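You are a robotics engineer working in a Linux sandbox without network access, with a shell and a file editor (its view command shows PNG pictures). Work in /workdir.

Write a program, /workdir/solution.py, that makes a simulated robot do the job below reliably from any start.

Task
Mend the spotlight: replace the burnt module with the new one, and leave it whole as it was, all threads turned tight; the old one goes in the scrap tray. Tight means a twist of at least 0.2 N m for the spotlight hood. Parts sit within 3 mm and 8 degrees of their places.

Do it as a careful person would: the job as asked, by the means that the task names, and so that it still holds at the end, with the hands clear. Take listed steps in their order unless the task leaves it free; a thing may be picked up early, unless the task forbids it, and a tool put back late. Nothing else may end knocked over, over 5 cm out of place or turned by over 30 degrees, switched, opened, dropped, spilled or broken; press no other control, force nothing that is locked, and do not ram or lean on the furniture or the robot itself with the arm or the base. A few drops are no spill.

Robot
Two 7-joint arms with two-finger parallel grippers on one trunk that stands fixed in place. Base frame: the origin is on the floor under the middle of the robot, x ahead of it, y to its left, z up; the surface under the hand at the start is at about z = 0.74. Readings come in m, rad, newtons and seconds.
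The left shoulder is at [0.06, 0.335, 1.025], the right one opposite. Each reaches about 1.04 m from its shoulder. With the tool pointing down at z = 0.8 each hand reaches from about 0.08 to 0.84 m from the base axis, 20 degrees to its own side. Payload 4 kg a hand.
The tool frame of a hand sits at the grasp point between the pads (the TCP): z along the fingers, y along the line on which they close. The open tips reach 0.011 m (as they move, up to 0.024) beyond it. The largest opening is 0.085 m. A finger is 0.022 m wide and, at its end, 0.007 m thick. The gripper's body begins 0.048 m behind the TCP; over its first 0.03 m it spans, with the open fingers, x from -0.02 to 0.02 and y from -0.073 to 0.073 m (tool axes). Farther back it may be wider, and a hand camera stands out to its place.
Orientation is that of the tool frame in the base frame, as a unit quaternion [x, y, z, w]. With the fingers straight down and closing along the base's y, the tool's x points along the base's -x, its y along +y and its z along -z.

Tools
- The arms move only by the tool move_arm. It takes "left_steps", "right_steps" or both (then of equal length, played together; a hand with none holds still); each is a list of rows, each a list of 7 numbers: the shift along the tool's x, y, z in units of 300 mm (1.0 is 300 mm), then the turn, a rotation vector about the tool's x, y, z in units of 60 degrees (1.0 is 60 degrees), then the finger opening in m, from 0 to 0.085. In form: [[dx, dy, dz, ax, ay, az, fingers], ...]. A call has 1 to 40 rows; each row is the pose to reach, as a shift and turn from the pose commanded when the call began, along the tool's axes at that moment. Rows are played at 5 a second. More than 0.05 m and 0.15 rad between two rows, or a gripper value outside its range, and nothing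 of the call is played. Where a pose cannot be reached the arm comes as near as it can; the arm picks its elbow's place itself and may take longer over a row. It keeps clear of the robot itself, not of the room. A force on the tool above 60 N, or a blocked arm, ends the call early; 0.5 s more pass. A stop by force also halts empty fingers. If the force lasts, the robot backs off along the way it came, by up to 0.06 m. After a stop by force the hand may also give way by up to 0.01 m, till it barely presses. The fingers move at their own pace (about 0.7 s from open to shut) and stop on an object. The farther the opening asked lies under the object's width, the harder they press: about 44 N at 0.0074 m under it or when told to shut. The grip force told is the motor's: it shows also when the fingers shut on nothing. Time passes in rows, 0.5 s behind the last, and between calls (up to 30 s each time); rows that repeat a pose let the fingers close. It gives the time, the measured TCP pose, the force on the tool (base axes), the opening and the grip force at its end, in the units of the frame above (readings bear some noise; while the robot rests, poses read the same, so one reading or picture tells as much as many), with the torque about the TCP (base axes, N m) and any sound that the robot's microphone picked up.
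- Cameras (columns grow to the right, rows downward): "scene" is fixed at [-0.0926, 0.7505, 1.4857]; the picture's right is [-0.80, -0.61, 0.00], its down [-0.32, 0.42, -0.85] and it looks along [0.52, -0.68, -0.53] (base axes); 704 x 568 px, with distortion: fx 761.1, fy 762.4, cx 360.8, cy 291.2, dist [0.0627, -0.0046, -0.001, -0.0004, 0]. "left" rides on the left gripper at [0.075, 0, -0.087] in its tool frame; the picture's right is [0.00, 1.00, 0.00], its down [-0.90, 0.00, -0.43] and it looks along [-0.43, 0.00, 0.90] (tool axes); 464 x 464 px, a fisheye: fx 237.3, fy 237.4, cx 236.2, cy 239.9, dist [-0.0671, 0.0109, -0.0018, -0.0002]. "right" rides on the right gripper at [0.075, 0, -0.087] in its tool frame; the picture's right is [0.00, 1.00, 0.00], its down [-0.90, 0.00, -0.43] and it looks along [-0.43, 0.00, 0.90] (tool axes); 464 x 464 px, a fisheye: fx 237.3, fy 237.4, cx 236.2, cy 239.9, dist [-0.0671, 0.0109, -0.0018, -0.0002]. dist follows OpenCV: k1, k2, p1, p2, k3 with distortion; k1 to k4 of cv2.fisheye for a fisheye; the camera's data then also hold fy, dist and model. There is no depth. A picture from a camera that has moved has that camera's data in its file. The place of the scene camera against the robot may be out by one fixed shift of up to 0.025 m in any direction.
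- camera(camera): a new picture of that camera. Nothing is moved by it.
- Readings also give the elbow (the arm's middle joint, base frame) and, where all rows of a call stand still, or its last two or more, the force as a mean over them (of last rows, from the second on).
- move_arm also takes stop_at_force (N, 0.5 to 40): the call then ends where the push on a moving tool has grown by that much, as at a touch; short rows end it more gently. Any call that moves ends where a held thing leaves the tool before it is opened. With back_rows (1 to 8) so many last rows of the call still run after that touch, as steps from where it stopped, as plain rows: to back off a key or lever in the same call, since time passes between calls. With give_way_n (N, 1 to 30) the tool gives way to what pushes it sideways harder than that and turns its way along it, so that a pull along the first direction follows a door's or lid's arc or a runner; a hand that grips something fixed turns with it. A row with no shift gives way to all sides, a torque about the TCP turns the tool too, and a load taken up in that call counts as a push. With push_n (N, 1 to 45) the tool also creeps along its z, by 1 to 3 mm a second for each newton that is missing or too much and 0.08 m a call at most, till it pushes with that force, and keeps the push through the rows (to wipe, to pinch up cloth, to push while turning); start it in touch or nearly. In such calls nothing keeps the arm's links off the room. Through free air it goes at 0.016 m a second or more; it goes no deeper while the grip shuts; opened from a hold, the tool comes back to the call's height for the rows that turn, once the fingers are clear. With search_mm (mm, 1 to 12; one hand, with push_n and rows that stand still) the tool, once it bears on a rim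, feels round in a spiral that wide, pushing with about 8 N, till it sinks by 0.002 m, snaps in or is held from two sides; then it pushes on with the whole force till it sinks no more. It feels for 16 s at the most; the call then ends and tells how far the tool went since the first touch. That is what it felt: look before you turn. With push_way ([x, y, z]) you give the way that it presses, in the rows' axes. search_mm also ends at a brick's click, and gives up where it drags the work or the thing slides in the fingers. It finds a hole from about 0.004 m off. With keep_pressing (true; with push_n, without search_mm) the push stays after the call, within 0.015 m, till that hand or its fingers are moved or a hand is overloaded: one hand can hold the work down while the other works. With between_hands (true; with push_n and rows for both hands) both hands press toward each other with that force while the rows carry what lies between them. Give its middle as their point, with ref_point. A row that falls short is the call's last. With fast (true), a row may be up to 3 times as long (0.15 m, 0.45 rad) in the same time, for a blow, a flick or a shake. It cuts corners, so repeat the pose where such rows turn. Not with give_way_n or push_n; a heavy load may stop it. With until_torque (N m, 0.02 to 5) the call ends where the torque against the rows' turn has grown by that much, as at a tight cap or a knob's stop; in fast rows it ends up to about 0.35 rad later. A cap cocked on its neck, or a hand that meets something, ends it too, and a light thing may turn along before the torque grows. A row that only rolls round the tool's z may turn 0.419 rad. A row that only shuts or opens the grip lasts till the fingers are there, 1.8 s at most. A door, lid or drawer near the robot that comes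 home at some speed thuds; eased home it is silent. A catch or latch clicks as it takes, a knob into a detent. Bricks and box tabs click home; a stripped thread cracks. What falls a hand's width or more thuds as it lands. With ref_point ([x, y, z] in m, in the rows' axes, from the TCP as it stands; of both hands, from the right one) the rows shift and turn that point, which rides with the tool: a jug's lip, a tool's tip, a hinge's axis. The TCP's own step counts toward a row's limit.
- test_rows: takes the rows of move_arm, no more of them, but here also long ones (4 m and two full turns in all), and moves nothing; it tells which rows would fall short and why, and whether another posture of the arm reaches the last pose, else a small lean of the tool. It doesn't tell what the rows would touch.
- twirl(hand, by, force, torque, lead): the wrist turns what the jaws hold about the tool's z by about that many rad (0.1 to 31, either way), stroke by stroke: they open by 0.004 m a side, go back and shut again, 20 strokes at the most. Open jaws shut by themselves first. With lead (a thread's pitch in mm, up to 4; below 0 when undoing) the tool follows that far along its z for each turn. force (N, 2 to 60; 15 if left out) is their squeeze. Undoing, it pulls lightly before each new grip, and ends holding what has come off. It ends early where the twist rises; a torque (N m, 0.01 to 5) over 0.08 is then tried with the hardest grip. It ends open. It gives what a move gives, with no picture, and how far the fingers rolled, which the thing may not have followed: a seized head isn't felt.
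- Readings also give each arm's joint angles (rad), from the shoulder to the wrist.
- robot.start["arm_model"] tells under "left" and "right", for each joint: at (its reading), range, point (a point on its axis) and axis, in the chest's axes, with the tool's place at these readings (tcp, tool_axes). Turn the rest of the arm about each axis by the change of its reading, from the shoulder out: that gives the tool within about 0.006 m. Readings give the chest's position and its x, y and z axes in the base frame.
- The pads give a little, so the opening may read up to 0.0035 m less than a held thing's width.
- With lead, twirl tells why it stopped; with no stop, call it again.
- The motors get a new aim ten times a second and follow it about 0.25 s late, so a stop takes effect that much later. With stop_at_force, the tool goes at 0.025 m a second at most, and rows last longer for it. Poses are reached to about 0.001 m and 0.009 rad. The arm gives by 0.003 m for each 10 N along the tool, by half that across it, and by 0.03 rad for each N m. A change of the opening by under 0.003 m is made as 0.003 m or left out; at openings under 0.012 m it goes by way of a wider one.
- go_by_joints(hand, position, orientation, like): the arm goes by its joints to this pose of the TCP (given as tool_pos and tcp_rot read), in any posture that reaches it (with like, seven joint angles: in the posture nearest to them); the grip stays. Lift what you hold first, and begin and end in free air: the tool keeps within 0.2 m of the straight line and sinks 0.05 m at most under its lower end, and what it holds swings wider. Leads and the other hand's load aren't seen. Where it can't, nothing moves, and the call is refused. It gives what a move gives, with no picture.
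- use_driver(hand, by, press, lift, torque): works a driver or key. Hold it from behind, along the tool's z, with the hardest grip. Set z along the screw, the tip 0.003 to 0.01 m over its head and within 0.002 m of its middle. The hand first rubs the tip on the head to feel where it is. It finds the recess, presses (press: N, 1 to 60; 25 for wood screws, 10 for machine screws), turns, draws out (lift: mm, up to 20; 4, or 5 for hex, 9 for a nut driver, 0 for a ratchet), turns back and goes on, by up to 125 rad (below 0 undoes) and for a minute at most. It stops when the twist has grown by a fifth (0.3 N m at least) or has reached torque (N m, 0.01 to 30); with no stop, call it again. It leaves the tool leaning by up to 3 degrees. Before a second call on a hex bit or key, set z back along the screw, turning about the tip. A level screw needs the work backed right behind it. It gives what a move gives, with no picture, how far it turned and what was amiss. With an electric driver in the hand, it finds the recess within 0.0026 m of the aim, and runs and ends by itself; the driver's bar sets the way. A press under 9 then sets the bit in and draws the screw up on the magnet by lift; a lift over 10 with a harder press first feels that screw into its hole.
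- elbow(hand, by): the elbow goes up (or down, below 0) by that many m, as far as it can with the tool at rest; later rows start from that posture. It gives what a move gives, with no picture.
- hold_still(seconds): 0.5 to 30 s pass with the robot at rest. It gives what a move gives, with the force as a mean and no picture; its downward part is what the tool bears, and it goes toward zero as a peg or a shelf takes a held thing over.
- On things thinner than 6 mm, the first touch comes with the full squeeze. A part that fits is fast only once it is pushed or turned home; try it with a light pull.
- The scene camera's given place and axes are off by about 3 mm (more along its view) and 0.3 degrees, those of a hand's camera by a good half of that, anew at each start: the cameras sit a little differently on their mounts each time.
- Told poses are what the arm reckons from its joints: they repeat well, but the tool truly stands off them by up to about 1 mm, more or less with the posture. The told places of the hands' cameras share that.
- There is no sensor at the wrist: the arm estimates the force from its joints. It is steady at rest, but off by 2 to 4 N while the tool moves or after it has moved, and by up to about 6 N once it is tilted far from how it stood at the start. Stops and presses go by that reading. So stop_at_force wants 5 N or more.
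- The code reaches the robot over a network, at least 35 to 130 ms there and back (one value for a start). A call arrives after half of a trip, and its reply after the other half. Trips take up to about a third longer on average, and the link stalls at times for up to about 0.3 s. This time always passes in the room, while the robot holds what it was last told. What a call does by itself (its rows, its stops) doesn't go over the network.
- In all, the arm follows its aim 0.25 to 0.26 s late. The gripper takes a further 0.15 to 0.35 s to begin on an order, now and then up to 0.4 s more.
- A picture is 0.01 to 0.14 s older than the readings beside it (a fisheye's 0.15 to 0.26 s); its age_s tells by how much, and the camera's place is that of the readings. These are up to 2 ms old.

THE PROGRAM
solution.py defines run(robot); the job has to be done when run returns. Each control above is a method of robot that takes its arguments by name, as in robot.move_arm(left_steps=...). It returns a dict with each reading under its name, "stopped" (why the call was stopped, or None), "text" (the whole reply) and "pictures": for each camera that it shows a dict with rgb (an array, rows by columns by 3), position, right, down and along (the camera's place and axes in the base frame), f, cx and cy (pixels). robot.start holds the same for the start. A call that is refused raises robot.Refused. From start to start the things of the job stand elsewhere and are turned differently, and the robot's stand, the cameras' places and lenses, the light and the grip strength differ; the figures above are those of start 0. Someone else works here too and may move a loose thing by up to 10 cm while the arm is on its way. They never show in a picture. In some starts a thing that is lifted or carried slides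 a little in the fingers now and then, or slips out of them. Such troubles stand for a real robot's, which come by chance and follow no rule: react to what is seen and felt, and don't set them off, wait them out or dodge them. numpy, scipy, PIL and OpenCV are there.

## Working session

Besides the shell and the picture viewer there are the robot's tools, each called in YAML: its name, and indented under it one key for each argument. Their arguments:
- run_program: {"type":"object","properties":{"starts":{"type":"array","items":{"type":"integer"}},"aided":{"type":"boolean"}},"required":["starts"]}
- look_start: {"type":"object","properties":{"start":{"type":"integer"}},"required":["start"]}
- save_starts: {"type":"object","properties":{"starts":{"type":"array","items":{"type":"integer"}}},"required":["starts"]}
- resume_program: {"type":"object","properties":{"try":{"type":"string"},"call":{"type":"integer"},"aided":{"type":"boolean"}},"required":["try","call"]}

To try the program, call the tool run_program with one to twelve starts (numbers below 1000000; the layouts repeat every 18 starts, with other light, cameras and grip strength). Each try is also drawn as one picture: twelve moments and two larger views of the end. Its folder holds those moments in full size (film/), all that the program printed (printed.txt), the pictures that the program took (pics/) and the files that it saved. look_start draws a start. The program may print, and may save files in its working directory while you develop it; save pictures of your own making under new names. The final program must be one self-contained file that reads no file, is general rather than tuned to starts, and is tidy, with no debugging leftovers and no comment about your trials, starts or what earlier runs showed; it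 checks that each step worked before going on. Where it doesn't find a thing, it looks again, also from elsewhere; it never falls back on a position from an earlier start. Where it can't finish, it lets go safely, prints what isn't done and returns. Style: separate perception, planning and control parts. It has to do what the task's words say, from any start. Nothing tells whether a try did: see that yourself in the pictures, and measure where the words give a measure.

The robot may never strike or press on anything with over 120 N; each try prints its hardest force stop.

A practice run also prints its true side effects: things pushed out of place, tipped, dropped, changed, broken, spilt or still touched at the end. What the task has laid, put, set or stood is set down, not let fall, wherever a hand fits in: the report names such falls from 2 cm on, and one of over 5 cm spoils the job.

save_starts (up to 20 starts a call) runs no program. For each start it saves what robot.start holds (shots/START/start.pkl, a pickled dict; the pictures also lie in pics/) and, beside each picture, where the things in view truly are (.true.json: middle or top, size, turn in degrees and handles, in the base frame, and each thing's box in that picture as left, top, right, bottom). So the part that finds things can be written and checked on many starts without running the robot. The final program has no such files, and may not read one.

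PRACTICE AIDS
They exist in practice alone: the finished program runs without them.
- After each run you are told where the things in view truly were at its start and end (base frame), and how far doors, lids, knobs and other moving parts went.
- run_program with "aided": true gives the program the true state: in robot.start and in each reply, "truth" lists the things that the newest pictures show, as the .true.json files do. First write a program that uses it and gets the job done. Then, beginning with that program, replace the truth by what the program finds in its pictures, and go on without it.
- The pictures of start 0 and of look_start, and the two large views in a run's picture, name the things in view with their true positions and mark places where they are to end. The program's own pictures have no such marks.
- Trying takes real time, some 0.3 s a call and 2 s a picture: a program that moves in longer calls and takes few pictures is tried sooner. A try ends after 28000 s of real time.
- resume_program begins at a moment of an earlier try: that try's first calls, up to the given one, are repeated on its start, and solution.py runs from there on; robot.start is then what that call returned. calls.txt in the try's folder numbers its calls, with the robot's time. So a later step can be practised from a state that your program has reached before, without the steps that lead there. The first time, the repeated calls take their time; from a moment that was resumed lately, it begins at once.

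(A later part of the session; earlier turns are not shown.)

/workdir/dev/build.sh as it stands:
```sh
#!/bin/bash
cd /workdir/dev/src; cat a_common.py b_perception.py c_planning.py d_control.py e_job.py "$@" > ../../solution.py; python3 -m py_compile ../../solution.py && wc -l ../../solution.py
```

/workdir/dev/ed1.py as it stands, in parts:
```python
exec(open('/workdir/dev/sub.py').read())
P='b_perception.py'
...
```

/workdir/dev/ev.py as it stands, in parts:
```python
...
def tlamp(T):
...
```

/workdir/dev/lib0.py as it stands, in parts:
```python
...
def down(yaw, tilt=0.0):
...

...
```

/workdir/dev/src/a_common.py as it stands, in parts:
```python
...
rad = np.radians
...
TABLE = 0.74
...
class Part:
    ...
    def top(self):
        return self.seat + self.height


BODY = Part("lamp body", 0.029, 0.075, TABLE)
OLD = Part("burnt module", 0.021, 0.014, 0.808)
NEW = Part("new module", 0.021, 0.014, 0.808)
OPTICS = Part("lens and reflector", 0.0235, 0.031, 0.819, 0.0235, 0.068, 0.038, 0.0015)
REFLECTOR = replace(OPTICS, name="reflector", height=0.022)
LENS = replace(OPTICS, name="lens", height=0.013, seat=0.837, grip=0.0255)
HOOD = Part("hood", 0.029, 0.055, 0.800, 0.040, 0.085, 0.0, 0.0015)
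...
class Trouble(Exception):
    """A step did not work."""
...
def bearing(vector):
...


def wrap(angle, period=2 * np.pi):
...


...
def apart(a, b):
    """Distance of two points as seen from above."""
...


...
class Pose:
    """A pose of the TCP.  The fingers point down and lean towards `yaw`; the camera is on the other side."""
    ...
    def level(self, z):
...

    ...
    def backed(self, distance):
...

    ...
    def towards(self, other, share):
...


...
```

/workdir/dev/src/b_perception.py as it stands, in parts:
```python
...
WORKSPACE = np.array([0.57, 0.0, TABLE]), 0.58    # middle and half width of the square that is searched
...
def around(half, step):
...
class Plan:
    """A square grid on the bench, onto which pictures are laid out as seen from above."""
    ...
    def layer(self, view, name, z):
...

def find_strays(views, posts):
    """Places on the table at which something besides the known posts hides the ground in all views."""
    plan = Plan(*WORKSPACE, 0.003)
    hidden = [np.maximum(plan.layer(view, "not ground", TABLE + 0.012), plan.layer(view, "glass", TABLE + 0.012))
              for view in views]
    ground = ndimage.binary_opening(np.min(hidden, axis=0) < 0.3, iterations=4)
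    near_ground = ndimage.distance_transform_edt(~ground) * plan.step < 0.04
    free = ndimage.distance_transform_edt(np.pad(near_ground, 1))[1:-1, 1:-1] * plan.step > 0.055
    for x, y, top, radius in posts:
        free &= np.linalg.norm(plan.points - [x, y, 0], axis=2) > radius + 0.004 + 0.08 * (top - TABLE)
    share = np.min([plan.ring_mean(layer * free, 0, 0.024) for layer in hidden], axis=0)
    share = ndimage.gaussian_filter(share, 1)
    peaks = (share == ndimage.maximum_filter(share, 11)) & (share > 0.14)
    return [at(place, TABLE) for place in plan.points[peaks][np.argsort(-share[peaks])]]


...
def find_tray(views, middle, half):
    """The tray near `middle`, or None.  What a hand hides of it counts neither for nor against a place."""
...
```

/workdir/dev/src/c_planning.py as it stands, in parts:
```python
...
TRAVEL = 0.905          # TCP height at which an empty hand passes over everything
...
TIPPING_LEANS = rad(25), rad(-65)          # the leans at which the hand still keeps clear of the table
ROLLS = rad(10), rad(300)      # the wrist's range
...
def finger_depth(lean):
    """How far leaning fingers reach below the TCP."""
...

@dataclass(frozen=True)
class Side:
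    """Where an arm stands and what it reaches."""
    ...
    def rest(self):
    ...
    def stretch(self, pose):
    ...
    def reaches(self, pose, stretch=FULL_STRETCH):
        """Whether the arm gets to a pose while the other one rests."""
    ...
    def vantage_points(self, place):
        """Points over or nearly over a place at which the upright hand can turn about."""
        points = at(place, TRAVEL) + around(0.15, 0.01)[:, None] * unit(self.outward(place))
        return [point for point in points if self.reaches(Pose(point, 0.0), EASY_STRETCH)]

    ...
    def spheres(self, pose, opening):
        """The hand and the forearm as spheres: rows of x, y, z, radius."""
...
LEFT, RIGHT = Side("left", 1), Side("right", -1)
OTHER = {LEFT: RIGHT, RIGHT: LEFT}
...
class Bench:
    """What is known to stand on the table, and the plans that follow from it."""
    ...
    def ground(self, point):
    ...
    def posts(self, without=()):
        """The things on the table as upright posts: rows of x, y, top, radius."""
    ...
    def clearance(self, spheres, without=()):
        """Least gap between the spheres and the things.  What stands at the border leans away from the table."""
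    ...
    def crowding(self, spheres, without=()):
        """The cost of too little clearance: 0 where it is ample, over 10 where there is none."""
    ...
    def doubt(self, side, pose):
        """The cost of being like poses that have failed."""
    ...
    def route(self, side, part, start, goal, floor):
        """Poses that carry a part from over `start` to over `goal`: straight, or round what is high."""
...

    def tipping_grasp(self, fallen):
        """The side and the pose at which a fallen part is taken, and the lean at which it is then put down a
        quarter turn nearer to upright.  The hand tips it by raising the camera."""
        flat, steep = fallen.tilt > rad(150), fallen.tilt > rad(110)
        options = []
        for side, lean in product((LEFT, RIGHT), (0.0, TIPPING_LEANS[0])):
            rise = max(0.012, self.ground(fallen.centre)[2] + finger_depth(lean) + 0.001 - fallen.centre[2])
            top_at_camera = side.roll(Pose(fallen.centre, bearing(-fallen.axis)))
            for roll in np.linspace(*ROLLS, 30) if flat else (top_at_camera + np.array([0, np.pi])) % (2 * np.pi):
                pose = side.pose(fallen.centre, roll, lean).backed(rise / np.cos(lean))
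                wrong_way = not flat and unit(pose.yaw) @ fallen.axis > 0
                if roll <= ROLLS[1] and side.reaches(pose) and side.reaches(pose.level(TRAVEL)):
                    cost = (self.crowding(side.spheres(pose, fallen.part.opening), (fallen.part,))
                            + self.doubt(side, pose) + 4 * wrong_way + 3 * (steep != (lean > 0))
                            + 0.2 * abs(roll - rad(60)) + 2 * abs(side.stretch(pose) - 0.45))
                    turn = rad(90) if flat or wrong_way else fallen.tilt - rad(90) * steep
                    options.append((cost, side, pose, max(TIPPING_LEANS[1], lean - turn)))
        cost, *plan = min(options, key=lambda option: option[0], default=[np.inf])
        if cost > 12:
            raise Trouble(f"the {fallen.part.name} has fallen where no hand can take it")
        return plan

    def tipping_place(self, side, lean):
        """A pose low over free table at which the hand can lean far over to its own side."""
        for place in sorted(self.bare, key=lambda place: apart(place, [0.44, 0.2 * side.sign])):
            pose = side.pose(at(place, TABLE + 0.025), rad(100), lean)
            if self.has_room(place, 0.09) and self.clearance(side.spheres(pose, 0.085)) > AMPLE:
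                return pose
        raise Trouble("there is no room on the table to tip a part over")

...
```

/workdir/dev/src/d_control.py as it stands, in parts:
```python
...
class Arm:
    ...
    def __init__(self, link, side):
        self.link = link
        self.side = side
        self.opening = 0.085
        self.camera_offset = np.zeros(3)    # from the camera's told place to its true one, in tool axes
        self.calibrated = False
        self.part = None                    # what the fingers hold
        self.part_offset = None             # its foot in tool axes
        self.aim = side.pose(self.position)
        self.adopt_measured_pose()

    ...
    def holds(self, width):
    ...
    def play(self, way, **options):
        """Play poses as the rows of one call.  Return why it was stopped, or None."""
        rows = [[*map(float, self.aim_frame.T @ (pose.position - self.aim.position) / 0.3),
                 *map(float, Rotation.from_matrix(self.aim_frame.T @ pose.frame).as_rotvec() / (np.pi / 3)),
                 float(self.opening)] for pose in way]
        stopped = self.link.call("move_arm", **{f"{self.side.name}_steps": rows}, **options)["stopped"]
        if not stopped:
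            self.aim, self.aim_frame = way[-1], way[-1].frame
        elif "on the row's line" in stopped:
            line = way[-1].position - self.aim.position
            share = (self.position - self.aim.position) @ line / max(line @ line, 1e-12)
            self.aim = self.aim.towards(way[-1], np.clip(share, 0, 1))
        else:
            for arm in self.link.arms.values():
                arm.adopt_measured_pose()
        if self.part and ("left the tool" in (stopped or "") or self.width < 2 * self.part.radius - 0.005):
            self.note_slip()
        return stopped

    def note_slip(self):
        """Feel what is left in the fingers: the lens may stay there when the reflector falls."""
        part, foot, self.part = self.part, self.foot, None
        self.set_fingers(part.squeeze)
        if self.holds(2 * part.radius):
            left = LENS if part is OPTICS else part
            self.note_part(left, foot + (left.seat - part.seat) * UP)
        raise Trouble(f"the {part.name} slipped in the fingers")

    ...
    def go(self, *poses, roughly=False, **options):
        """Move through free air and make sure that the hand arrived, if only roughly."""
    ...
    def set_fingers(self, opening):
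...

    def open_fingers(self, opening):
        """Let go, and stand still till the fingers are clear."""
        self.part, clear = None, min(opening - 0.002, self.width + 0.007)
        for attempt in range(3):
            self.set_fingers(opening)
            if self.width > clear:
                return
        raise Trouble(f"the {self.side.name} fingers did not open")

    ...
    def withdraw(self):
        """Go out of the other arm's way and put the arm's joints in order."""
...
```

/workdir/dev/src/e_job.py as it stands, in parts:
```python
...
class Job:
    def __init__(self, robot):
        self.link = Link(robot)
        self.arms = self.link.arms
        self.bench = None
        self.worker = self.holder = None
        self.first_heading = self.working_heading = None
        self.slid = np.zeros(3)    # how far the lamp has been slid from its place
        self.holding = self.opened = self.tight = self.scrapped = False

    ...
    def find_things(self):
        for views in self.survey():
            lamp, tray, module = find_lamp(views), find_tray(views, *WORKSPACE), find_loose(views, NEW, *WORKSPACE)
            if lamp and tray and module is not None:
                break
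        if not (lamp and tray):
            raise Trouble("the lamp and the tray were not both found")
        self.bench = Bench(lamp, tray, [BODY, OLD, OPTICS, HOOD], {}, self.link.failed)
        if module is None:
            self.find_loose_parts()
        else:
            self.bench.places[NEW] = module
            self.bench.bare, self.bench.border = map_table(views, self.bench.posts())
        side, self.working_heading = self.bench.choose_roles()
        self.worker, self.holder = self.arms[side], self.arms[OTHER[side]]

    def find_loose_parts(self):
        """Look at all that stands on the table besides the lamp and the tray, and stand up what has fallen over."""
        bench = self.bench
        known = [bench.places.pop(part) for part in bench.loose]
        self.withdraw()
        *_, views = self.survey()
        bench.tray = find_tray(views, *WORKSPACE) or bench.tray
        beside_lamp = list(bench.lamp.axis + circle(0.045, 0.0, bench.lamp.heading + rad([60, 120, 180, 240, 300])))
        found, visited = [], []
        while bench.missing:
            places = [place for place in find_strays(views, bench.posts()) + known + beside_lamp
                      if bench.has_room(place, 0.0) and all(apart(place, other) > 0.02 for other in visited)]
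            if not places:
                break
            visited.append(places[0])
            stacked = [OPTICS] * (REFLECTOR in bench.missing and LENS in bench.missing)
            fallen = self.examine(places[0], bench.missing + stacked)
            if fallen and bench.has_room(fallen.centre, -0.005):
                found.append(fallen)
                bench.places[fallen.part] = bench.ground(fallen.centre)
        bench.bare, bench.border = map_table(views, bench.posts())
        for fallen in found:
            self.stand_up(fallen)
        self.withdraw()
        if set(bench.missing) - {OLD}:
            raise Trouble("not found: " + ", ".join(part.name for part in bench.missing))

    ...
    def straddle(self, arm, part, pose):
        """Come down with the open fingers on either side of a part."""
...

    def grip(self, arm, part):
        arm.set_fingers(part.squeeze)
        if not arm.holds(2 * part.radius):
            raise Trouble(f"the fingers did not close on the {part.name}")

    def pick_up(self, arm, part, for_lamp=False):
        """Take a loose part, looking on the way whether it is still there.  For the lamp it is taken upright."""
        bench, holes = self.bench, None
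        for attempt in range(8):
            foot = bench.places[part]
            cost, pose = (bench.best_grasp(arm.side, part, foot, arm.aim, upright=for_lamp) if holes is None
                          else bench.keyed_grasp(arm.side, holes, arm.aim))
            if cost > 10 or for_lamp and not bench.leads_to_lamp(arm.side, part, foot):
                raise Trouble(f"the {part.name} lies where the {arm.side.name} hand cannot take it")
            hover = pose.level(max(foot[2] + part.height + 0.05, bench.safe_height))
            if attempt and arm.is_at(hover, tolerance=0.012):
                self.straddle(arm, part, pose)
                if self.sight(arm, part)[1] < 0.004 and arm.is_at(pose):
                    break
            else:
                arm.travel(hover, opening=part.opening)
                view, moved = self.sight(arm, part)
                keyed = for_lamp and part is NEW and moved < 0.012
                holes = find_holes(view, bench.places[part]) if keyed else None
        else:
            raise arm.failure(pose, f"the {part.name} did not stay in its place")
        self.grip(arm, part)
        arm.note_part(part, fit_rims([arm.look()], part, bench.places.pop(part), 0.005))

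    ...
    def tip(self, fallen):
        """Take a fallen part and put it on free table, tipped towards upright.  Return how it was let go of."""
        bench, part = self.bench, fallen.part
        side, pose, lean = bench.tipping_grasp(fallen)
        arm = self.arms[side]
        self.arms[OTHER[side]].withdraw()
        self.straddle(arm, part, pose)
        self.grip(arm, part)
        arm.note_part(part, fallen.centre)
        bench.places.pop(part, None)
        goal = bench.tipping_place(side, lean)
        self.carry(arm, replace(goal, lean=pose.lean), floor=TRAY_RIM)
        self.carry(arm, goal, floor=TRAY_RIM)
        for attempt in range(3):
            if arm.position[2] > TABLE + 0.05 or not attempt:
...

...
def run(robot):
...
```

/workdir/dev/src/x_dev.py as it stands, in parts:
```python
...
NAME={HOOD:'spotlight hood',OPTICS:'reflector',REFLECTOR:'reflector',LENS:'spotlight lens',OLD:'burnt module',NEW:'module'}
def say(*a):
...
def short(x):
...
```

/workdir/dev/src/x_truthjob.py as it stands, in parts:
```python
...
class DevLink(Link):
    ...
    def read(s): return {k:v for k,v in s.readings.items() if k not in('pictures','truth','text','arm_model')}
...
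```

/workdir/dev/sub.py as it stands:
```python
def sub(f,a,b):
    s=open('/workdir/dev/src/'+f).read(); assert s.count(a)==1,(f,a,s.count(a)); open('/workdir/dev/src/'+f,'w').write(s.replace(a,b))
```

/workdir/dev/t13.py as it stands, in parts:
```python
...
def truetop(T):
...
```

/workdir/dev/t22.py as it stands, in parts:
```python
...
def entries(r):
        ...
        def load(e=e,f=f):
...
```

View /tmp/a.png

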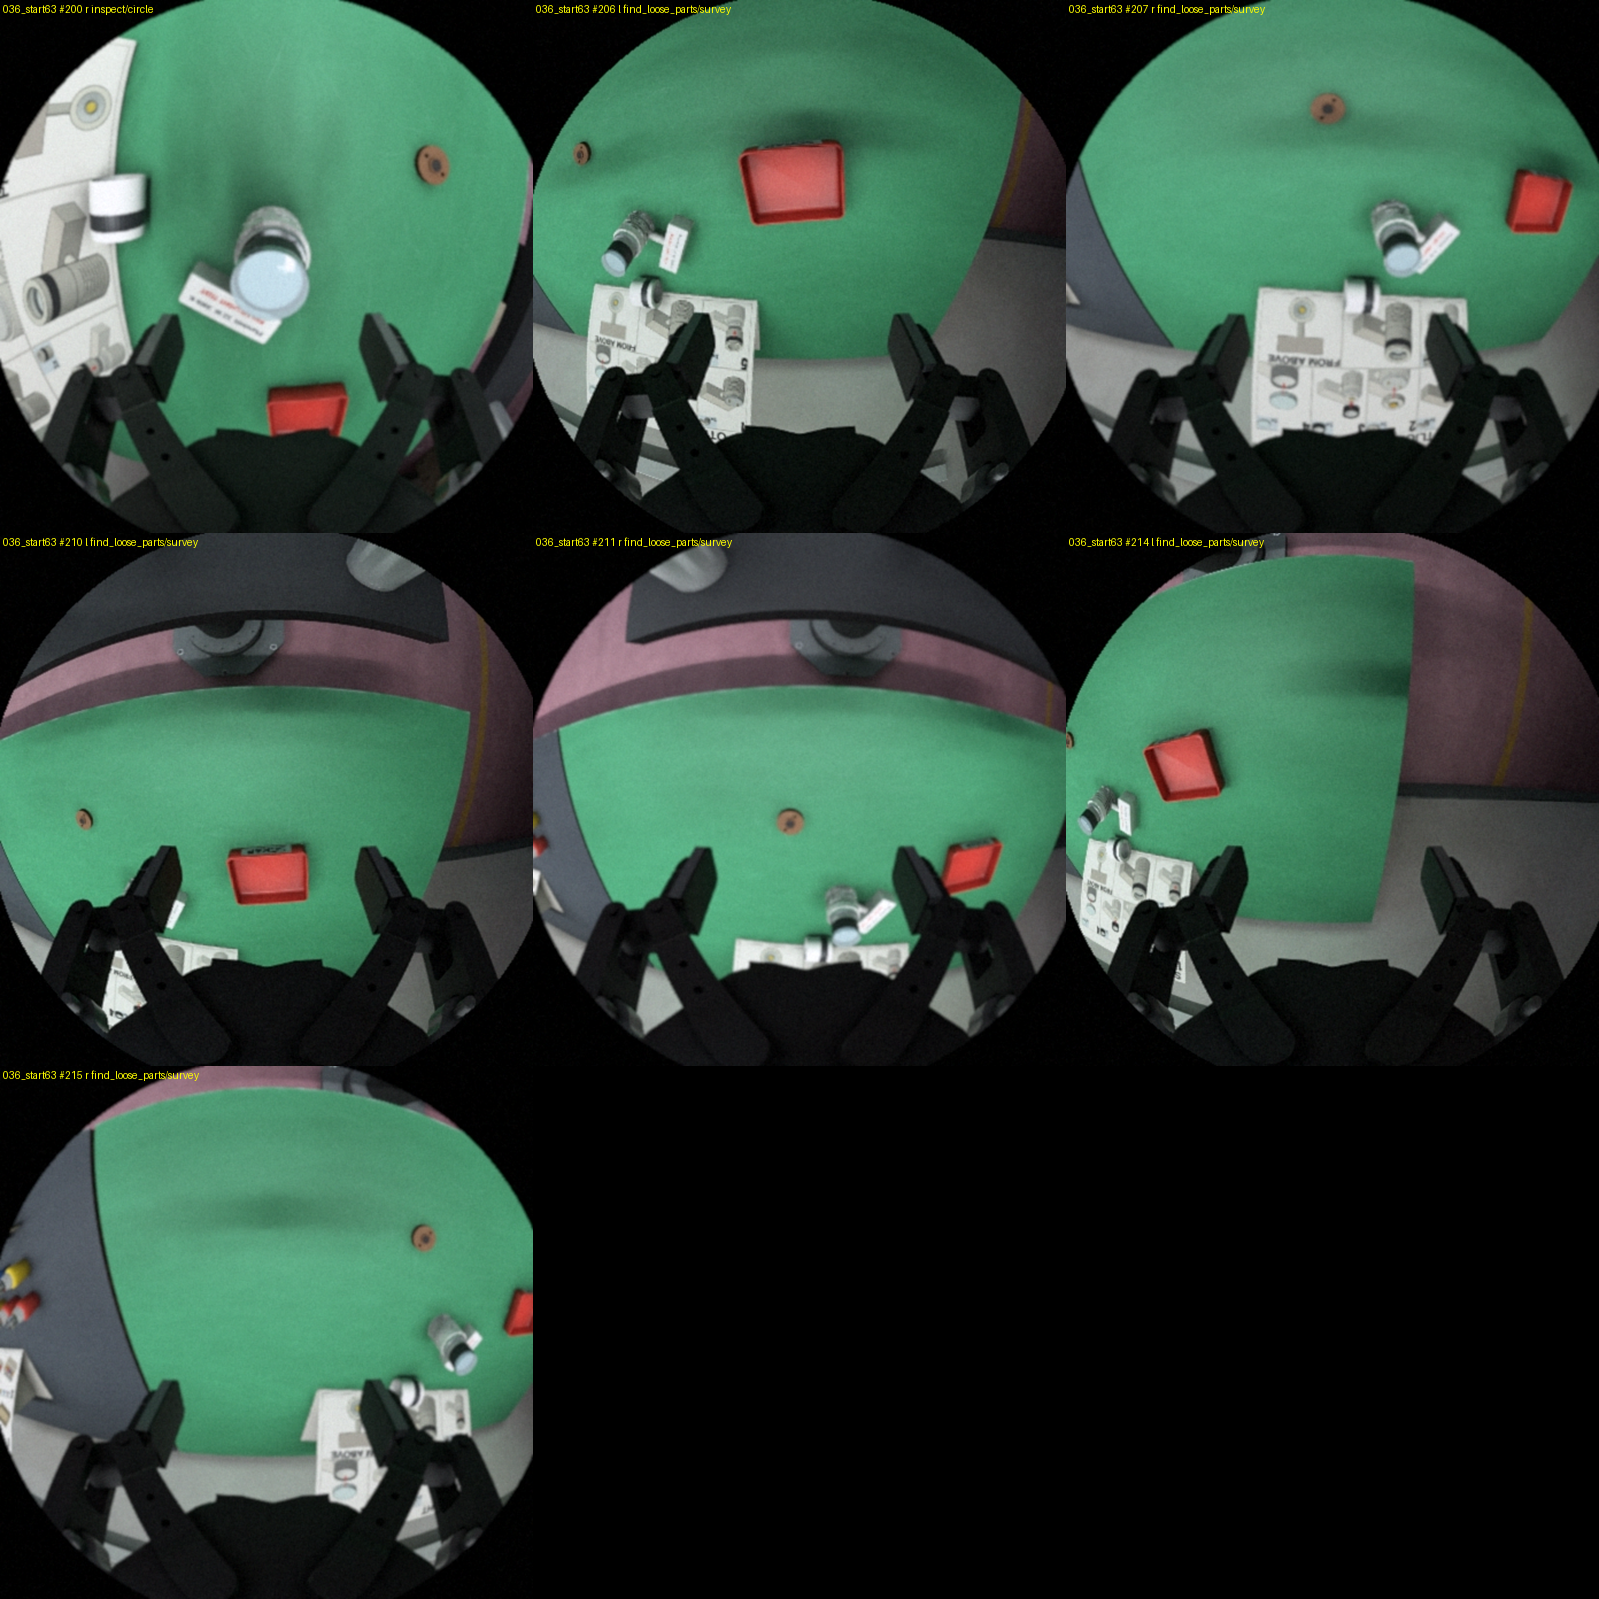

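```bash
cd /workdir && cat > /tmp/p.py <<'E'
exec(open('/workdir/dev/sub.py').read())
sub('b_perception.py','''def find_strays(views, posts):
    """Places on the table at which something besides the known posts hides the ground in all views."""
    plan = Plan(*WORKSPACE, 0.003)
    hidden = [np.maximum(plan.layer(view, "not ground", TABLE + 0.012), plan.layer(view, "glass", TABLE + 0.012))
              for view in views]
''','''def find_strays(views, earlier_views, posts):
    """Places at which something besides the known posts hides the ground in all views: in the open, or where the
    earlier views show the ground."""
    plan, z = Plan(*WORKSPACE, 0.003), TABLE + 0.012
    hidden = [np.maximum(plan.layer(view, "not ground", z), plan.layer(view, "glass", z)) for view in views]
''')
sub('b_perception.py','''    for x, y, top, radius in posts:
        free &=''','''    free |= ndimage.binary_erosion(np.max([plan.layer(view, "ground", z) for view in earlier_views], axis=0) > 0.5)
    for x, y, top, radius in posts:
        free &=''')
E
python3 /tmp/p.py; cat > dev/t44.py <<'E'
exec(open('/workdir/dev/t22.py').read().split("def work(run)")[0])
import time as _t
def work(run):
    E=list(entries(run)); out=[]
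    first=[V(l()) for e,l in E if e['tag']=='find_things/survey'][:2]
    S=[(e,l) for e,l in E if e['tag'].endswith('find_loose_parts/survey')]
    for k in range(0,min(len(S),18)-5,6):
        vs=[V(l()) for e,l in S[k:k+6]]; T=S[k+5][0]['known']
        if 'spotlight body' not in T: continue
        lamp=tlamp(T); tray=find_tray(vs,*WORKSPACE)
        b=Bench(lamp,tray,[BODY,truetop(T)],{},[])
        P=find_strays(vs,first,b.posts())
        loose={n:T[n]['centre'] for n in set(NAME.values()) if n in T and T[n]['centre'][2]<0.8 and n!='spotlight body'}
        lab=[min([(round(1000*apart(p,c)),n[-6:]) for n,c in loose.items()]+[(50,str(np.round(p[:2],2))+'%d'%(1000*apart(p,lamp.axis)))]) for p in P]
        miss=[(n,c) for n,c in loose.items() if all(apart(p,c)>0.035 for p in P)]
        out.append((run.split('/')[-1],S[k][0]['n'],lab,'MISS' if miss else '',miss))
    return out
from multiprocessing import Pool
if __name__=='__main__':
    runs=sorted(glob.glob('/workdir/runs/03[0-8]*')+glob.glob('/workdir/runs/023*'))
    for r in sum(Pool(2).map(work,runs),[]): print(*r)
E
time python3 dev/t44.py 2>&1 | cut -c1-250
```

```text
030_start47 119 [(4, 'module'), (50, '[0.53 0.3 ]269'), (50, '[0.74 0.07]45'), (50, '[0.75 0.3 ]204'), (50, '[0.82 0.06]110'), (50, '[0.72 0.36]257')]  []
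030_start47 164 [(4, 'module'), (14, 't hood'), (50, '[0.75 0.3 ]205'), (50, '[0.74 0.06]48'), (50, '[0.82 0.06]110'), (50, '[0.72 0.36]258')]  []
030_start47 209 [(4, 'module'), (50, '[0.47 0.2 ]262'), (50, '[0.74 0.06]48'), (50, '[0.75 0.3 ]205'), (50, '[0.82 0.06]110')]  []
031_start63 198 [(2, 'module'), (18, 't hood'), (3, 'lector'), (50, '[ 1.1  -0.58]658'), (50, '[ 0.68 -0.06]50'), (50, '[ 1.05 -0.52]584'), (50, '[ 0.66 -0.16]65'), (50, '[ 0.71 -0.08]69'), (50, '[ 1.09 -0.2 ]450'), (50, '[0.91 0.07]310'), (50, '[ 0.
031_start63 484 [(2, 'module'), (50, '[ 0.75 -0.12]109'), (50, '[ 0.69 -0.1 ]47'), (50, '[ 1.1  -0.58]663'), (50, '[ 1.06 -0.53]599'), (50, '[0.92 0.07]320'), (50, '[ 1.09 -0.2 ]451'), (50, '[ 0.99 -0.12]348'), (50, '[ 0.93 -0.09]284')]  []
031_start92 202 [(3, 't lens'), (4, 'module'), (1, 'lector'), (12, 't hood'), (50, '[0.68 0.  ]48'), (50, '[0.95 0.29]443'), (50, '[0.9  0.17]329'), (50, '[0.92 0.2 ]360')]  []
031_start92 261 [(3, 't lens'), (4, 'module'), (11, 't hood'), (12, 't hood'), (3, 'lector'), (50, '[0.68 0.  ]48'), (50, '[0.95 0.29]443'), (50, '[0.91 0.17]331'), (50, '[0.91 0.2 ]356')]  []
032_start73 161 [(1, 'module'), (1, 'module'), (3, 'lector'), (11, 't hood'), (50, '[ 1.04 -0.16]509'), (50, '[0.89 0.04]331'), (50, '[ 1.   -0.51]688'), (50, '[ 0.93 -0.08]384'), (50, '[ 1.06 -0.55]759'), (50, '[0.59 0.06]46')]  []
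032_start73 271 [(1, 'module'), (6, 't lens'), (14, 't hood'), (50, '[ 1.04 -0.16]510'), (50, '[ 1.01 -0.51]693'), (50, '[0.89 0.04]331'), (50, '[ 0.93 -0.08]381'), (50, '[ 1.08 -0.57]788'), (12, 'lector'), (50, '[ 1.07 -0.55]762'), (50, '[0.59 0.06]
032_start76 174 [(2, 'lector'), (6, 't lens'), (1, 'module'), (9, 't hood'), (50, '[ 1.   -0.49]489'), (50, '[ 1.15 -0.58]656'), (50, '[ 1.12 -0.55]618'), (50, '[ 1.06 -0.51]544'), (50, '[ 0.71 -0.09]45'), (50, '[ 0.79 -0.08]115'), (50, '[ 0.73 -0.12
032_start76 235 [(6, 't lens'), (1, 'lector'), (2, 'module'), (9, 't hood'), (50, '[ 1.   -0.49]489'), (50, '[ 1.06 -0.51]544'), (50, '[ 1.12 -0.55]618'), (50, '[ 1.15 -0.58]656'), (50, '[ 0.71 -0.09]45'), (50, '[ 0.79 -0.08]115'), (50, '[0.78 0.09]2
032_start76 315 [(44, 'lector'), (1, 'lector'), (2, 'module'), (7, 't hood'), (50, '[ 1.   -0.49]489'), (50, '[ 1.15 -0.58]656'), (50, '[ 1.06 -0.51]548'), (50, '[ 0.71 -0.09]45'), (50, '[ 0.79 -0.08]116'), (50, '[0.77 0.09]232'), (50, '[0.76 0.16]29
032_start79 123 [(4, 'module'), (18, 't hood'), (50, '[ 1.02 -0.5 ]721'), (50, '[ 0.96 -0.46]653'), (50, '[ 1.05 -0.53]765'), (50, '[ 0.53 -0.03]52')]  []
032_start79 175 [(9, 't hood'), (4, 'module'), (50, '[ 1.02 -0.5 ]721'), (50, '[ 0.96 -0.46]653'), (50, '[ 1.05 -0.52]761'), (50, '[ 0.53 -0.03]52')]  []
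032_start79 488 [(5, 'module'), (50, '[ 1.02 -0.5 ]720'), (50, '[ 0.96 -0.46]653'), (50, '[ 1.05 -0.52]761')]  []
032_start82 267 [(6, 'module'), (50, '[0.85 0.22]274'), (50, '[ 0.68 -0.  ]44'), (50, '[ 0.74 -0.02]108')] MISS [('spotlight hood', [1.093, 0.68, 0.028])]
032_start82 347 [(4, 'module'), (50, '[0.85 0.22]274'), (50, '[ 0.74 -0.02]108'), (50, '[ 0.68 -0.01]46')] MISS [('spotlight hood', [1.093, 0.68, 0.028])]
032_start82 427 [(4, 'module'), (50, '[0.85 0.22]274'), (50, '[ 0.68 -0.01]46'), (50, '[ 0.74 -0.02]108')] MISS [('spotlight hood', [1.093, 0.68, 0.028])]
032_start85 298 [(1, 'module'), (12, 't hood'), (25, 't hood'), (50, '[0.91 0.08]435'), (50, '[ 1.07 -0.52]790'), (50, '[ 1.01 -0.49]722'), (50, '[ 0.99 -0.47]698'), (50, '[ 0.96 -0.45]660'), (50, '[ 1.1  -0.22]655')]  []
032_start85 358 [(1, 'module'), (50, '[0.91 0.08]434'), (26, 't hood'), (15, 't hood'), (50, '[ 1.1  -0.22]658'), (50, '[ 1.06 -0.52]782'), (50, '[ 0.96 -0.45]655')]  []
032_start88 227 [(4, 'lector'), (2, 'module'), (8, 't hood'), (22, 't hood'), (50, '[ 1.04 -0.16]517'), (50, '[ 1.07 -0.56]726'), (50, '[ 0.96 -0.11]423'), (50, '[ 1.   -0.51]642'), (50, '[ 0.57 -0.02]50'), (50, '[0.8  0.21]380'), (50, '[0.79 0.11]30
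032_start88 291 [(2, 'lector'), (2, 'module'), (3, 't hood'), (19, 't hood'), (50, '[ 0.97 -0.11]432'), (50, '[ 1.06 -0.55]715'), (50, '[ 1.09 -0.58]757'), (50, '[ 1.06 -0.18]534'), (50, '[ 0.97 -0.49]610'), (50, '[ 0.57 -0.02]50'), (50, '[0.79 0.11]
032_start88 473 [(2, 'module'), (50, '[ 1.04 -0.16]515'), (50, '[ 0.97 -0.11]430'), (50, '[ 0.97 -0.5 ]615'), (50, '[ 1.09 -0.58]758'), (50, '[ 1.06 -0.55]711'), (50, '[0.8  0.21]377'), (50, '[0.79 0.11]304'), (50, '[0.8  0.16]340'), (50, '[ 0.58 -0.
036_start10 217 [(2, 't lens'), (2, 'module'), (16, 't hood'), (1, 'lector'), (50, '[0.66 0.09]61'), (50, '[0.85 0.22]275'), (50, '[0.68 0.  ]42'), (50, '[ 0.74 -0.02]109')]  []
036_start17 202 [(3, 'module'), (12, 't hood'), (50, '[ 0.94 -0.09]345'), (50, '[ 1.07 -0.54]696'), (50, '[0.93 0.08]344'), (50, '[ 1.  -0.5]621'), (50, '[1.02 0.14]446'), (50, '[ 1.04 -0.16]462'), (50, '[1.15 0.22]601'), (50, '[ 1.1 -0.2]525'), (50,
036_start29 118 [(3, 'module'), (50, '[0.73 0.07]48'), (50, '[0.75 0.3 ]200'), (50, '[0.75 0.11]46'), (50, '[0.8  0.07]110')]  []
036_start63 206 [(2, 'module'), (8, 't hood'), (50, '[ 1.1  -0.58]661'), (50, '[ 1.05 -0.52]582'), (50, '[ 0.68 -0.06]53'), (50, '[0.9  0.07]308'), (50, '[ 0.71 -0.08]70')]  []
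036_start63 279 [(2, 'module'), (8, 't hood'), (50, '[ 1.1  -0.58]661'), (50, '[ 1.05 -0.52]586'), (50, '[ 0.68 -0.06]51'), (50, '[0.9  0.07]308'), (50, '[ 0.71 -0.08]70')]  []
036_start63 352 [(2, 'module'), (13, 't hood'), (50, '[ 1.1  -0.58]661'), (50, '[ 1.05 -0.52]584'), (50, '[ 0.68 -0.06]48'), (50, '[0.9  0.07]308'), (50, '[ 0.71 -0.08]70')]  []
038_start111 116 [(2, 'module'), (18, 't hood'), (50, '[1.11 0.2 ]663'), (50, '[ 1.15 -0.58]653'), (50, '[0.98 0.11]503'), (50, '[ 0.64 -0.2 ]50'), (50, '[ 0.96 -0.46]429'), (50, '[ 1.   -0.48]469'), (50, '[ 1.03 -0.5 ]504'), (50, '[ 0.94 -0.08]369')
038_start112 101 [(1, 'module'), (50, '[ 1.   -0.51]505'), (50, '[ 0.99 -0.13]317'), (50, '[ 1.05 -0.16]379'), (50, '[ 1.1 -0.2]435'), (50, '[ 0.71 -0.09]48'), (50, '[ 1.09 -0.58]613'), (50, '[1.07 0.55]784'), (50, '[0.94 0.1 ]349'), (50, '[1.02 0.51
038_start112 275 [(3, 't lens'), (4, 'module'), (3, 't hood'), (4, 'lector'), (50, '[ 1.1  -0.21]436'), (50, '[ 0.99 -0.13]318'), (50, '[ 1.   -0.51]504'), (50, '[ 0.71 -0.09]50'), (50, '[0.94 0.1 ]344'), (50, '[1.07 0.55]783'), (50, '[ 1.07 -0.55]57
038_start115 153 [(3, 'lector'), (4, 'module'), (3, 'module'), (3, 't hood'), (50, '[ 1.05 -0.17]567'), (50, '[ 0.96 -0.48]664'), (50, '[ 1.1  -0.56]818'), (50, '[1.06 0.58]783'), (50, '[ 0.92 -0.07]417'), (50, '[ 0.52 -0.04]53'), (50, '[1.09 0.2 ]60
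038_start115 287 [(5, 't hood'), (3, 'module'), (50, '[ 1.05 -0.17]568'), (50, '[ 0.96 -0.48]665'), (50, '[ 1.1  -0.56]819'), (50, '[1.06 0.58]784'), (50, '[ 0.92 -0.08]418'), (50, '[1.09 0.2 ]603')]  []
038_start115 324 [(5, 't hood'), (3, 'module'), (50, '[ 1.05 -0.17]568'), (50, '[ 0.96 -0.47]660'), (50, '[1.06 0.58]784'), (50, '[ 1.11 -0.58]838'), (50, '[ 0.92 -0.07]415'), (50, '[1.09 0.2 ]603')]  []
real	0m52.930s
user	1m26.292s
sys	0m4.215s
```

```bash
cd /workdir && cat > /tmp/p.py <<'E'
exec(open('/workdir/dev/sub.py').read())
sub('b_perception.py','''    plan, z = Plan(*WORKSPACE, 0.003), TABLE + 0.012
    hidden = [np.maximum(plan.layer(view, "not ground", z), plan.layer(view, "glass", z)) for view in views]
''','''    def cover(view):
        return np.max([plan.layer(view, name, TABLE + 0.012) for name in ("not ground", "glass")], axis=0)

    plan = Plan(*WORKSPACE, 0.003)
    hidden = [cover(view) for view in views]
''')
sub('b_perception.py','''np.max([plan.layer(view, "ground", z) for view in earlier_views], axis=0) > 0.5)''','''np.min([cover(view) for view in earlier_views], axis=0) < 0.1)''')
E
python3 /tmp/p.py; sed -i "s/\[(50,str(np.round(p\[:2\],2))+'%d'%(1000\*apart(p,lamp.axis)))\])/[(50,'%.2f,%.2f'%tuple(p[:2]))])/; s/S\[k\]\[0\]\['n'\],lab,/S[k][0]['n'],' '.join(('%d:'%a if a<50 else '')+n.replace(' ','') for a,n in lab),/" dev/t44.py; python3 dev/t44.py 2>&1 | cut -c1-200
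```

```text
030_start47 119 4:module 0.53,0.30 0.74,0.07 0.75,0.30 0.82,0.06 0.72,0.36  []
030_start47 164 4:module 14:thood 0.75,0.30 0.74,0.06 0.82,0.06 0.72,0.36  []
030_start47 209 4:module 0.47,0.20 0.74,0.06 0.75,0.30 0.82,0.06  []
031_start63 198 2:module 18:thood 3:lector 0.68,-0.06 0.66,-0.17 0.71,-0.08  []
031_start63 484 2:module 0.75,-0.12 0.69,-0.10  []
031_start92 202 3:tlens 4:module 1:lector 12:thood 0.68,0.00 0.95,0.29 0.90,0.17 0.92,0.20  []
031_start92 261 3:tlens 4:module 11:thood 12:thood 3:lector 0.68,0.00 0.95,0.29 0.91,0.17 0.91,0.20  []
032_start73 161 1:module 1:module 3:lector 11:thood 0.59,0.06  []
032_start73 271 1:module 6:tlens 14:thood 12:lector 0.59,0.06  []
032_start76 174 2:lector 6:tlens 1:module 9:thood 0.71,-0.09 0.78,-0.08 0.73,-0.12 0.77,0.09  []
032_start76 235 6:tlens 1:lector 2:module 9:thood 0.71,-0.09 0.78,-0.08 0.78,0.09 0.76,0.16  []
032_start76 315 44:lector 1:lector 2:module 7:thood 0.71,-0.09 0.78,-0.08 0.77,0.09 0.76,0.16 MISS [('spotlight lens', [0.756, -0.228, 0.746])]
032_start79 123 4:module 18:thood 0.53,-0.03  []
032_start79 175 9:thood 4:module 0.53,-0.03  []
032_start79 488 5:module  []
032_start82 267 6:module 0.85,0.22 0.67,-0.00 0.74,-0.02 MISS [('spotlight hood', [1.093, 0.68, 0.028])]
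032_start82 347 4:module 0.85,0.22 0.74,-0.02 0.67,-0.01 MISS [('spotlight hood', [1.093, 0.68, 0.028])]
032_start82 427 4:module 0.85,0.22 0.67,-0.01 0.74,-0.02 MISS [('spotlight hood', [1.093, 0.68, 0.028])]
032_start85 298 1:module 12:thood 25:thood 0.91,0.08  []
032_start85 358 1:module 0.91,0.08 26:thood 15:thood  []
032_start88 227 4:lector 2:module 8:thood 22:thood 0.57,-0.02 0.80,0.21 0.79,0.11  []
032_start88 291 2:lector 2:module 3:thood 19:thood 0.96,-0.49 0.57,-0.02 0.79,0.11 0.80,0.21 0.80,0.18  []
032_start88 473 2:module 0.97,-0.50 0.80,0.21 0.79,0.11 0.80,0.16 0.58,-0.04  []
036_start10 217 2:tlens 2:module 16:thood 1:lector 0.66,0.09 0.85,0.22 0.67,0.00 0.74,-0.02  []
036_start17 202 3:module 12:thood 0.64,0.01 0.77,0.25  []
036_start29 118 3:module 0.73,0.07 0.75,0.30 0.75,0.11 0.80,0.07  []
036_start63 206 2:module 10:thood 0.68,-0.06 0.71,-0.08  []
036_start63 279 2:module 10:thood 0.68,-0.06 0.71,-0.08  []
036_start63 352 2:module 12:thood 0.68,-0.06 0.71,-0.08  []
038_start111 116 2:module 18:thood 0.64,-0.20  []
038_start112 101 1:module 0.71,-0.09 1.00,-0.51 0.77,0.08  []
038_start112 275 3:tlens 4:module 3:thood 4:lector 0.71,-0.09 1.00,-0.51 0.77,0.08 0.76,0.15  []
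038_start115 153 3:lector 4:module 3:module 3:thood 0.96,-0.48 0.52,-0.04  []
038_start115 287 5:thood 3:module 0.96,-0.48  []
038_start115 324 5:thood 3:module 0.96,-0.48  []
```

```bash
cd /workdir && cat > /tmp/p.py <<'E'
exec(open('/workdir/dev/sub.py').read())
import re
s=open('/workdir/dev/src/c_planning.py').read()
old=s[s.index('    def tipping_grasp(self, fallen):'):s.index('    def tipping_place(')]
sub('c_planning.py',old,'''    def rescue(self, fallen):
        """The side and the pose at which a fallen part is taken, the part as the fingers meet it, and the lean at
        which it is put down again."""
        options = []
        for side, (cost, yaw, lean, met, last_lean) in product((LEFT, RIGHT), ways_to_take(fallen)):
            rise = max(0.012, self.ground(fallen.centre)[2] + finger_depth(lean) + 0.001 - fallen.centre[2])
            roll = rad(170) + wrap(side.roll(Pose(fallen.centre, yaw)) - rad(170))
            pose = side.pose(fallen.centre, roll, lean).backed(rise / np.cos(lean))
            if roll <= ROLLS[1] and side.reaches(pose) and side.reaches(pose.level(TRAVEL)):
                cost += (self.crowding(side.spheres(pose, met.opening), (fallen.part,)) + self.doubt(side, pose)
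                         + 0.2 * abs(roll - rad(60)) + 2 * abs(side.stretch(pose) - 0.45))
                options.append((cost, side, pose, met, last_lean))
        cost, *plan = min(options, key=lambda option: option[0], default=[np.inf])
        if cost > 12:
            raise Trouble(f"the {fallen.part.name} has fallen where no hand can take it")
        return plan

''')
sub('c_planning.py','''@dataclass
class Bench:''','''def ways_to_take(fallen):
    """Yield a cost, the yaw and the lean of a grasp, the part as the fingers meet it, and the lean for putting it
    down.  The hand tips it towards upright by raising the camera, or only fetches it if it lies on its side."""
    part, top_at_camera = fallen.part, bearing(-fallen.axis)
    flat, steep = fallen.tilt > rad(150), fallen.tilt > rad(110)
    for lean, away in product((0.0, TIPPING_LEANS[0]), rad(np.arange(0, 360, 10 if flat else 180))):
        wrong_way = not flat and away > 0
        turn = rad(90) if flat or wrong_way else fallen.tilt - rad(90) * steep
        cost = 4 * wrong_way + 3 * (steep != (lean > 0))
        yield cost, top_at_camera + away, lean, part, max(TIPPING_LEANS[1], lean - turn)
    if abs(fallen.tilt - rad(90)) < rad(35):
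        for lean, quarter in product(rad([-35, -20, 0, 20, 35]), range(4)):
            yield 3 + abs(lean), top_at_camera + quarter * rad(90), lean, (part, part.endwise)[quarter % 2], lean


@dataclass
class Bench:''')
sub('c_planning.py','around(0.15, 0.01)','around(0.21, 0.01)')
sub('a_common.py','''        return self.seat + self.height

''','''        return self.seat + self.height

    @property
    def endwise(self):
        """The part as fingers meet it that close on its two ends."""
        width = self.height - 0.002
        return replace(self, radius=width / 2, opening=width + 0.026, squeeze=max(0.0, width - 0.008))

''')
s=open('/workdir/dev/src/e_job.py').read()
old=s[s.index('    def grip(self, arm, part):'):s.index('    def pick_up(')]
sub('e_job.py',old,'')
s=open('/workdir/dev/src/e_job.py').read()
open('/workdir/dev/src/e_job.py','w').write(s.replace('self.grip(arm, ','arm.grip('))
sub('e_job.py','''        """Take a fallen part and put it on free table, tipped towards upright.  Return how it was let go of."""
        bench, part = self.bench, fallen.part
        side, pose, lean = bench.tipping_grasp(fallen)
        arm = self.arms[side]
        self.arms[OTHER[side]].withdraw()
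        self.straddle(arm, part, pose)
        arm.grip(part)
''','''        """Put a fallen part on free table, tipped towards upright if it can be.  Return how it was let go of."""
        bench, part = self.bench, fallen.part
        side, pose, met, lean = bench.rescue(fallen)
        arm = self.arms[side]
        self.arms[OTHER[side]].withdraw()
        self.straddle(arm, met, pose)
        arm.grip(met)
''')
sub('d_control.py','''    def open_fingers(self''','''    def grip(self, part):
        self.span = 2 * part.radius
        self.set_fingers(part.squeeze)
        if not self.holds(self.span):
            raise Trouble(f"the fingers did not close on the {part.name}")

    def open_fingers(self''')
sub('d_control.py','''        self.part_offset = None             # its foot in tool axes
''','''        self.part_offset = None             # its foot in tool axes
        self.span = None                    # its width between the fingers
''')
sub('d_control.py','self.width < 2 * self.part.radius - 0.005','self.width < self.span - 0.005')
sub('d_control.py','''        self.set_fingers(part.squeeze)
        if self.holds(2 * part.radius):''','''        self.set_fingers(self.opening)
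        if self.holds(self.span):''')
sub('e_job.py','find_strays(views, bench.posts()) + known + beside_lamp\n                      if','find_strays(views, self.first_views, bench.posts()) + known + beside_lamp\n                      if')
sub('e_job.py','''        self.bench = None
''','''        self.bench = self.first_views = None
''')
sub('e_job.py','''        self.bench = Bench(lamp, tray, [BODY, OLD, OPTICS, HOOD], {}, self.link.failed)
''','''        self.bench, self.first_views = Bench(lamp, tray, [BODY, OLD, OPTICS, HOOD], {}, self.link.failed), views
''')
E
python3 /tmp/p.py; dev/build.sh x_dev.py; awk 'length>120' dev/src/[a-e]_*.py; cat > dev/t45.py <<'E'
import pickle,glob,os
import numpy as np
for r in sorted(glob.glob('runs/0*')):
    if not os.path.exists(r+'/calls.pkl'): continue
    C=pickle.load(open(r+'/calls.pkl','rb')); K={}
    for i,c in enumerate(C):
        K.update(c['truth'])
        if c['stopped'] and 'left the tool' in c['stopped']:
            s='left' if 'left hand' in c['stopped'] else 'right'
            b=K['spotlight body']; a=np.radians(b['yaw']+90); ax=np.array(b['centre'][:2])-0.0335*np.array([np.cos(a),np.sin(a)])
            p=np.array(c['read'][s+'_tool_pos'])
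            j=max(k for k in range(i) if 'grip' in C[k]['tag']); p0=np.array(C[j]['read'][s+'_tool_pos'])
            print(r[5:],c['n'],'/'.join(c['tag'].split('/')[:3]),'w %.3f'%C[j]['read'][s+'_gripper_width'],'z %.3f'%p[2],'from axis %.3f'%np.linalg.norm(p[:2]-ax))
E
python3 dev/t45.py
```

```text
1900 ../../solution.pyTraceback (most recent call last):
  File "/workdir/dev/t45.py", line 12, in <module>
    j=max(k for k in range(i) if 'grip' in C[k]['tag']); p0=np.array(C[j]['read'][s+'_tool_pos'])
  File "/workdir/dev/t45.py", line 12, in <genexpr>
    j=max(k for k in range(i) if 'grip' in C[k]['tag']); p0=np.array(C[j]['read'][s+'_tool_pos'])
                                           ~~~~^^^^^^^
KeyError: 'tag'
```

```bash
cd /workdir && sed -i "s/if c\['stopped'\] and/if 'tag' in c and c['stopped'] and/" dev/t45.py && python3 dev/t45.py
```

```text
014_start10 171 mend/put_in/carry w 0.058 z 0.846 from axis 0.101
014_start8 228 scrap/carry_to_tray/carry w 0.042 z 0.832 from axis 0.106
018_start14 16 make_ready/shift/park w 0.042 z 0.783 from axis 0.167
018_start14 588 find_loose_parts/stand_up/tip w 0.047 z 0.904 from axis 0.321
018_start14 647 find_loose_parts/stand_up/tip w 0.042 z 0.855 from axis 0.184
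018_start5 296 find_loose_parts/stand_up/tip w 0.047 z 0.898 from axis 0.164
018_start8 232 find_loose_parts/stand_up/tip w 0.045 z 0.885 from axis 0.251
019_start14 17 make_ready/shift/park w 0.042 z 0.783 from axis 0.128
020_start8 69 mend/take_out/park w 0.057 z 0.905 from axis 0.001
021_start33 67 mend/take_out/park w 0.058 z 0.874 from axis 0.087
023_start13 53 make_ready/shift/park w 0.042 z 0.783 from axis 0.177
023_start13 74 make_ready/shift/park w 0.042 z 0.783 from axis 0.120
027_start40 171 mend/take_out/park w 0.042 z 0.774 from axis 0.202
029_start47 337 scrap/carry_to_tray/carry w 0.042 z 0.815 from axis 0.174
030_start47 98 mend/take_out/park w 0.058 z 0.851 from axis 0.094
030_start47 147 find_loose_parts/stand_up/tip w 0.058 z 0.833 from axis 0.282
030_start47 192 find_loose_parts/stand_up/tip w 0.057 z 0.832 from axis 0.291
030_start47 364 find_loose_parts/stand_up/tip w 0.048 z 0.838 from axis 0.308
030_start47 585 mend/put_in/carry w 0.057 z 0.819 from axis 0.242
031_start92 243 find_loose_parts/stand_up/tip w 0.046 z 0.839 from axis 0.108
032_start76 218 find_loose_parts/stand_up/tip w 0.046 z 0.838 from axis 0.263
032_start88 456 scrap/carry_to_tray/carry w 0.042 z 0.815 from axis 0.191
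036_start17 181 mend/put_in/carry w 0.057 z 0.818 from axis 0.183
036_start63 185 mend/put_in/carry w 0.057 z 0.891 from axis 0.085
038_start111 94 mend/take_out/park w 0.057 z 0.819 from axis 0.138
038_start115 132 mend/put_in/carry w 0.042 z 0.838 from axis 0.181
038_start115 266 mend/put_in/carry w 0.058 z 0.813 from axis 0.109
```

```bash
cd /workdir && cat > dev/src/x_camp.py <<'E'

class Camp: rng=None; n={}; MAX={HOOD:5}; fails=0
_carry=Job.carry
def carry(s,arm,goal,floor=TABLE):
    if Camp.rng is None: Camp.rng=np.random.default_rng(int(abs(arm.link.robot.start['left_tool_pos'][0])*1e5))
    r=Camp.rng; part=arm.part; ax=s.bench.lamp.axis
    if apart(goal.position,ax)<0.01 and Camp.n.get(part,0)<Camp.MAX.get(part,0):
        Camp.n[part]=Camp.n.get(part,0)+1; Camp.fails=0
        way=s.bench.route(arm.side,part,arm.aim,goal,floor)
        arm.go(way[0],step=0.01)
        if r.random()<0.6:
            d=r.uniform(0.008,2*part.radius-0.004)
            fine=[(i,a.towards(b,t)) for i,(a,b) in enumerate(zip(way,way[1:])) for t in np.linspace(0,1,8)]
            i,p=min(fine,key=lambda x:abs(apart(x[1].position,ax)-d))
            arm.go(*way[1:i+1],p,pause=False); rest=[p]*3
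        else:
            i=int(r.integers(max(1,len(way)-10),len(way)-1))
            arm.go(*way[1:i+1],pause=False); rest=way[i+1:i+5]
        say('DROP',part.name,'d %.3f'%apart(arm.position,ax),'foot',arm.foot,'moving' if rest[0] is not rest[-1] else 'still')
        arm.part=None; arm.opening=2*part.radius+0.010; arm.play(rest); arm.set_fingers(arm.opening)
        raise Trouble('test drop')
    return _carry(s,arm,goal,floor)
Job.carry=carry
ATTEMPTS=30
_attempt=Job.attempt
def attempt(s):
    Camp.fails+=1
    if Camp.fails>4: raise RuntimeError('stuck')
    _attempt(s)
Job.attempt=attempt
_rescue=Bench.rescue
def rescue(s,f):
    r=_rescue(s,f); say('RESCUE',short(r[0]),short(r[1]),'roll %.0f'%np.degrees(r[0].roll(r[1])),'wall' if r[2] is f.part else 'ENDS','last %.0f'%np.degrees(r[3]),'room %.3f'%s.clearance(r[0].spheres(r[1],r[2].opening),(f.part,))); return r
Bench.rescue=rescue
E
dev/build.sh x_dev.py x_camp.py; rm -rf runs/00[2-9]_* runs/01[0-3]_*
```

```text
1934 ../../solution.py
```

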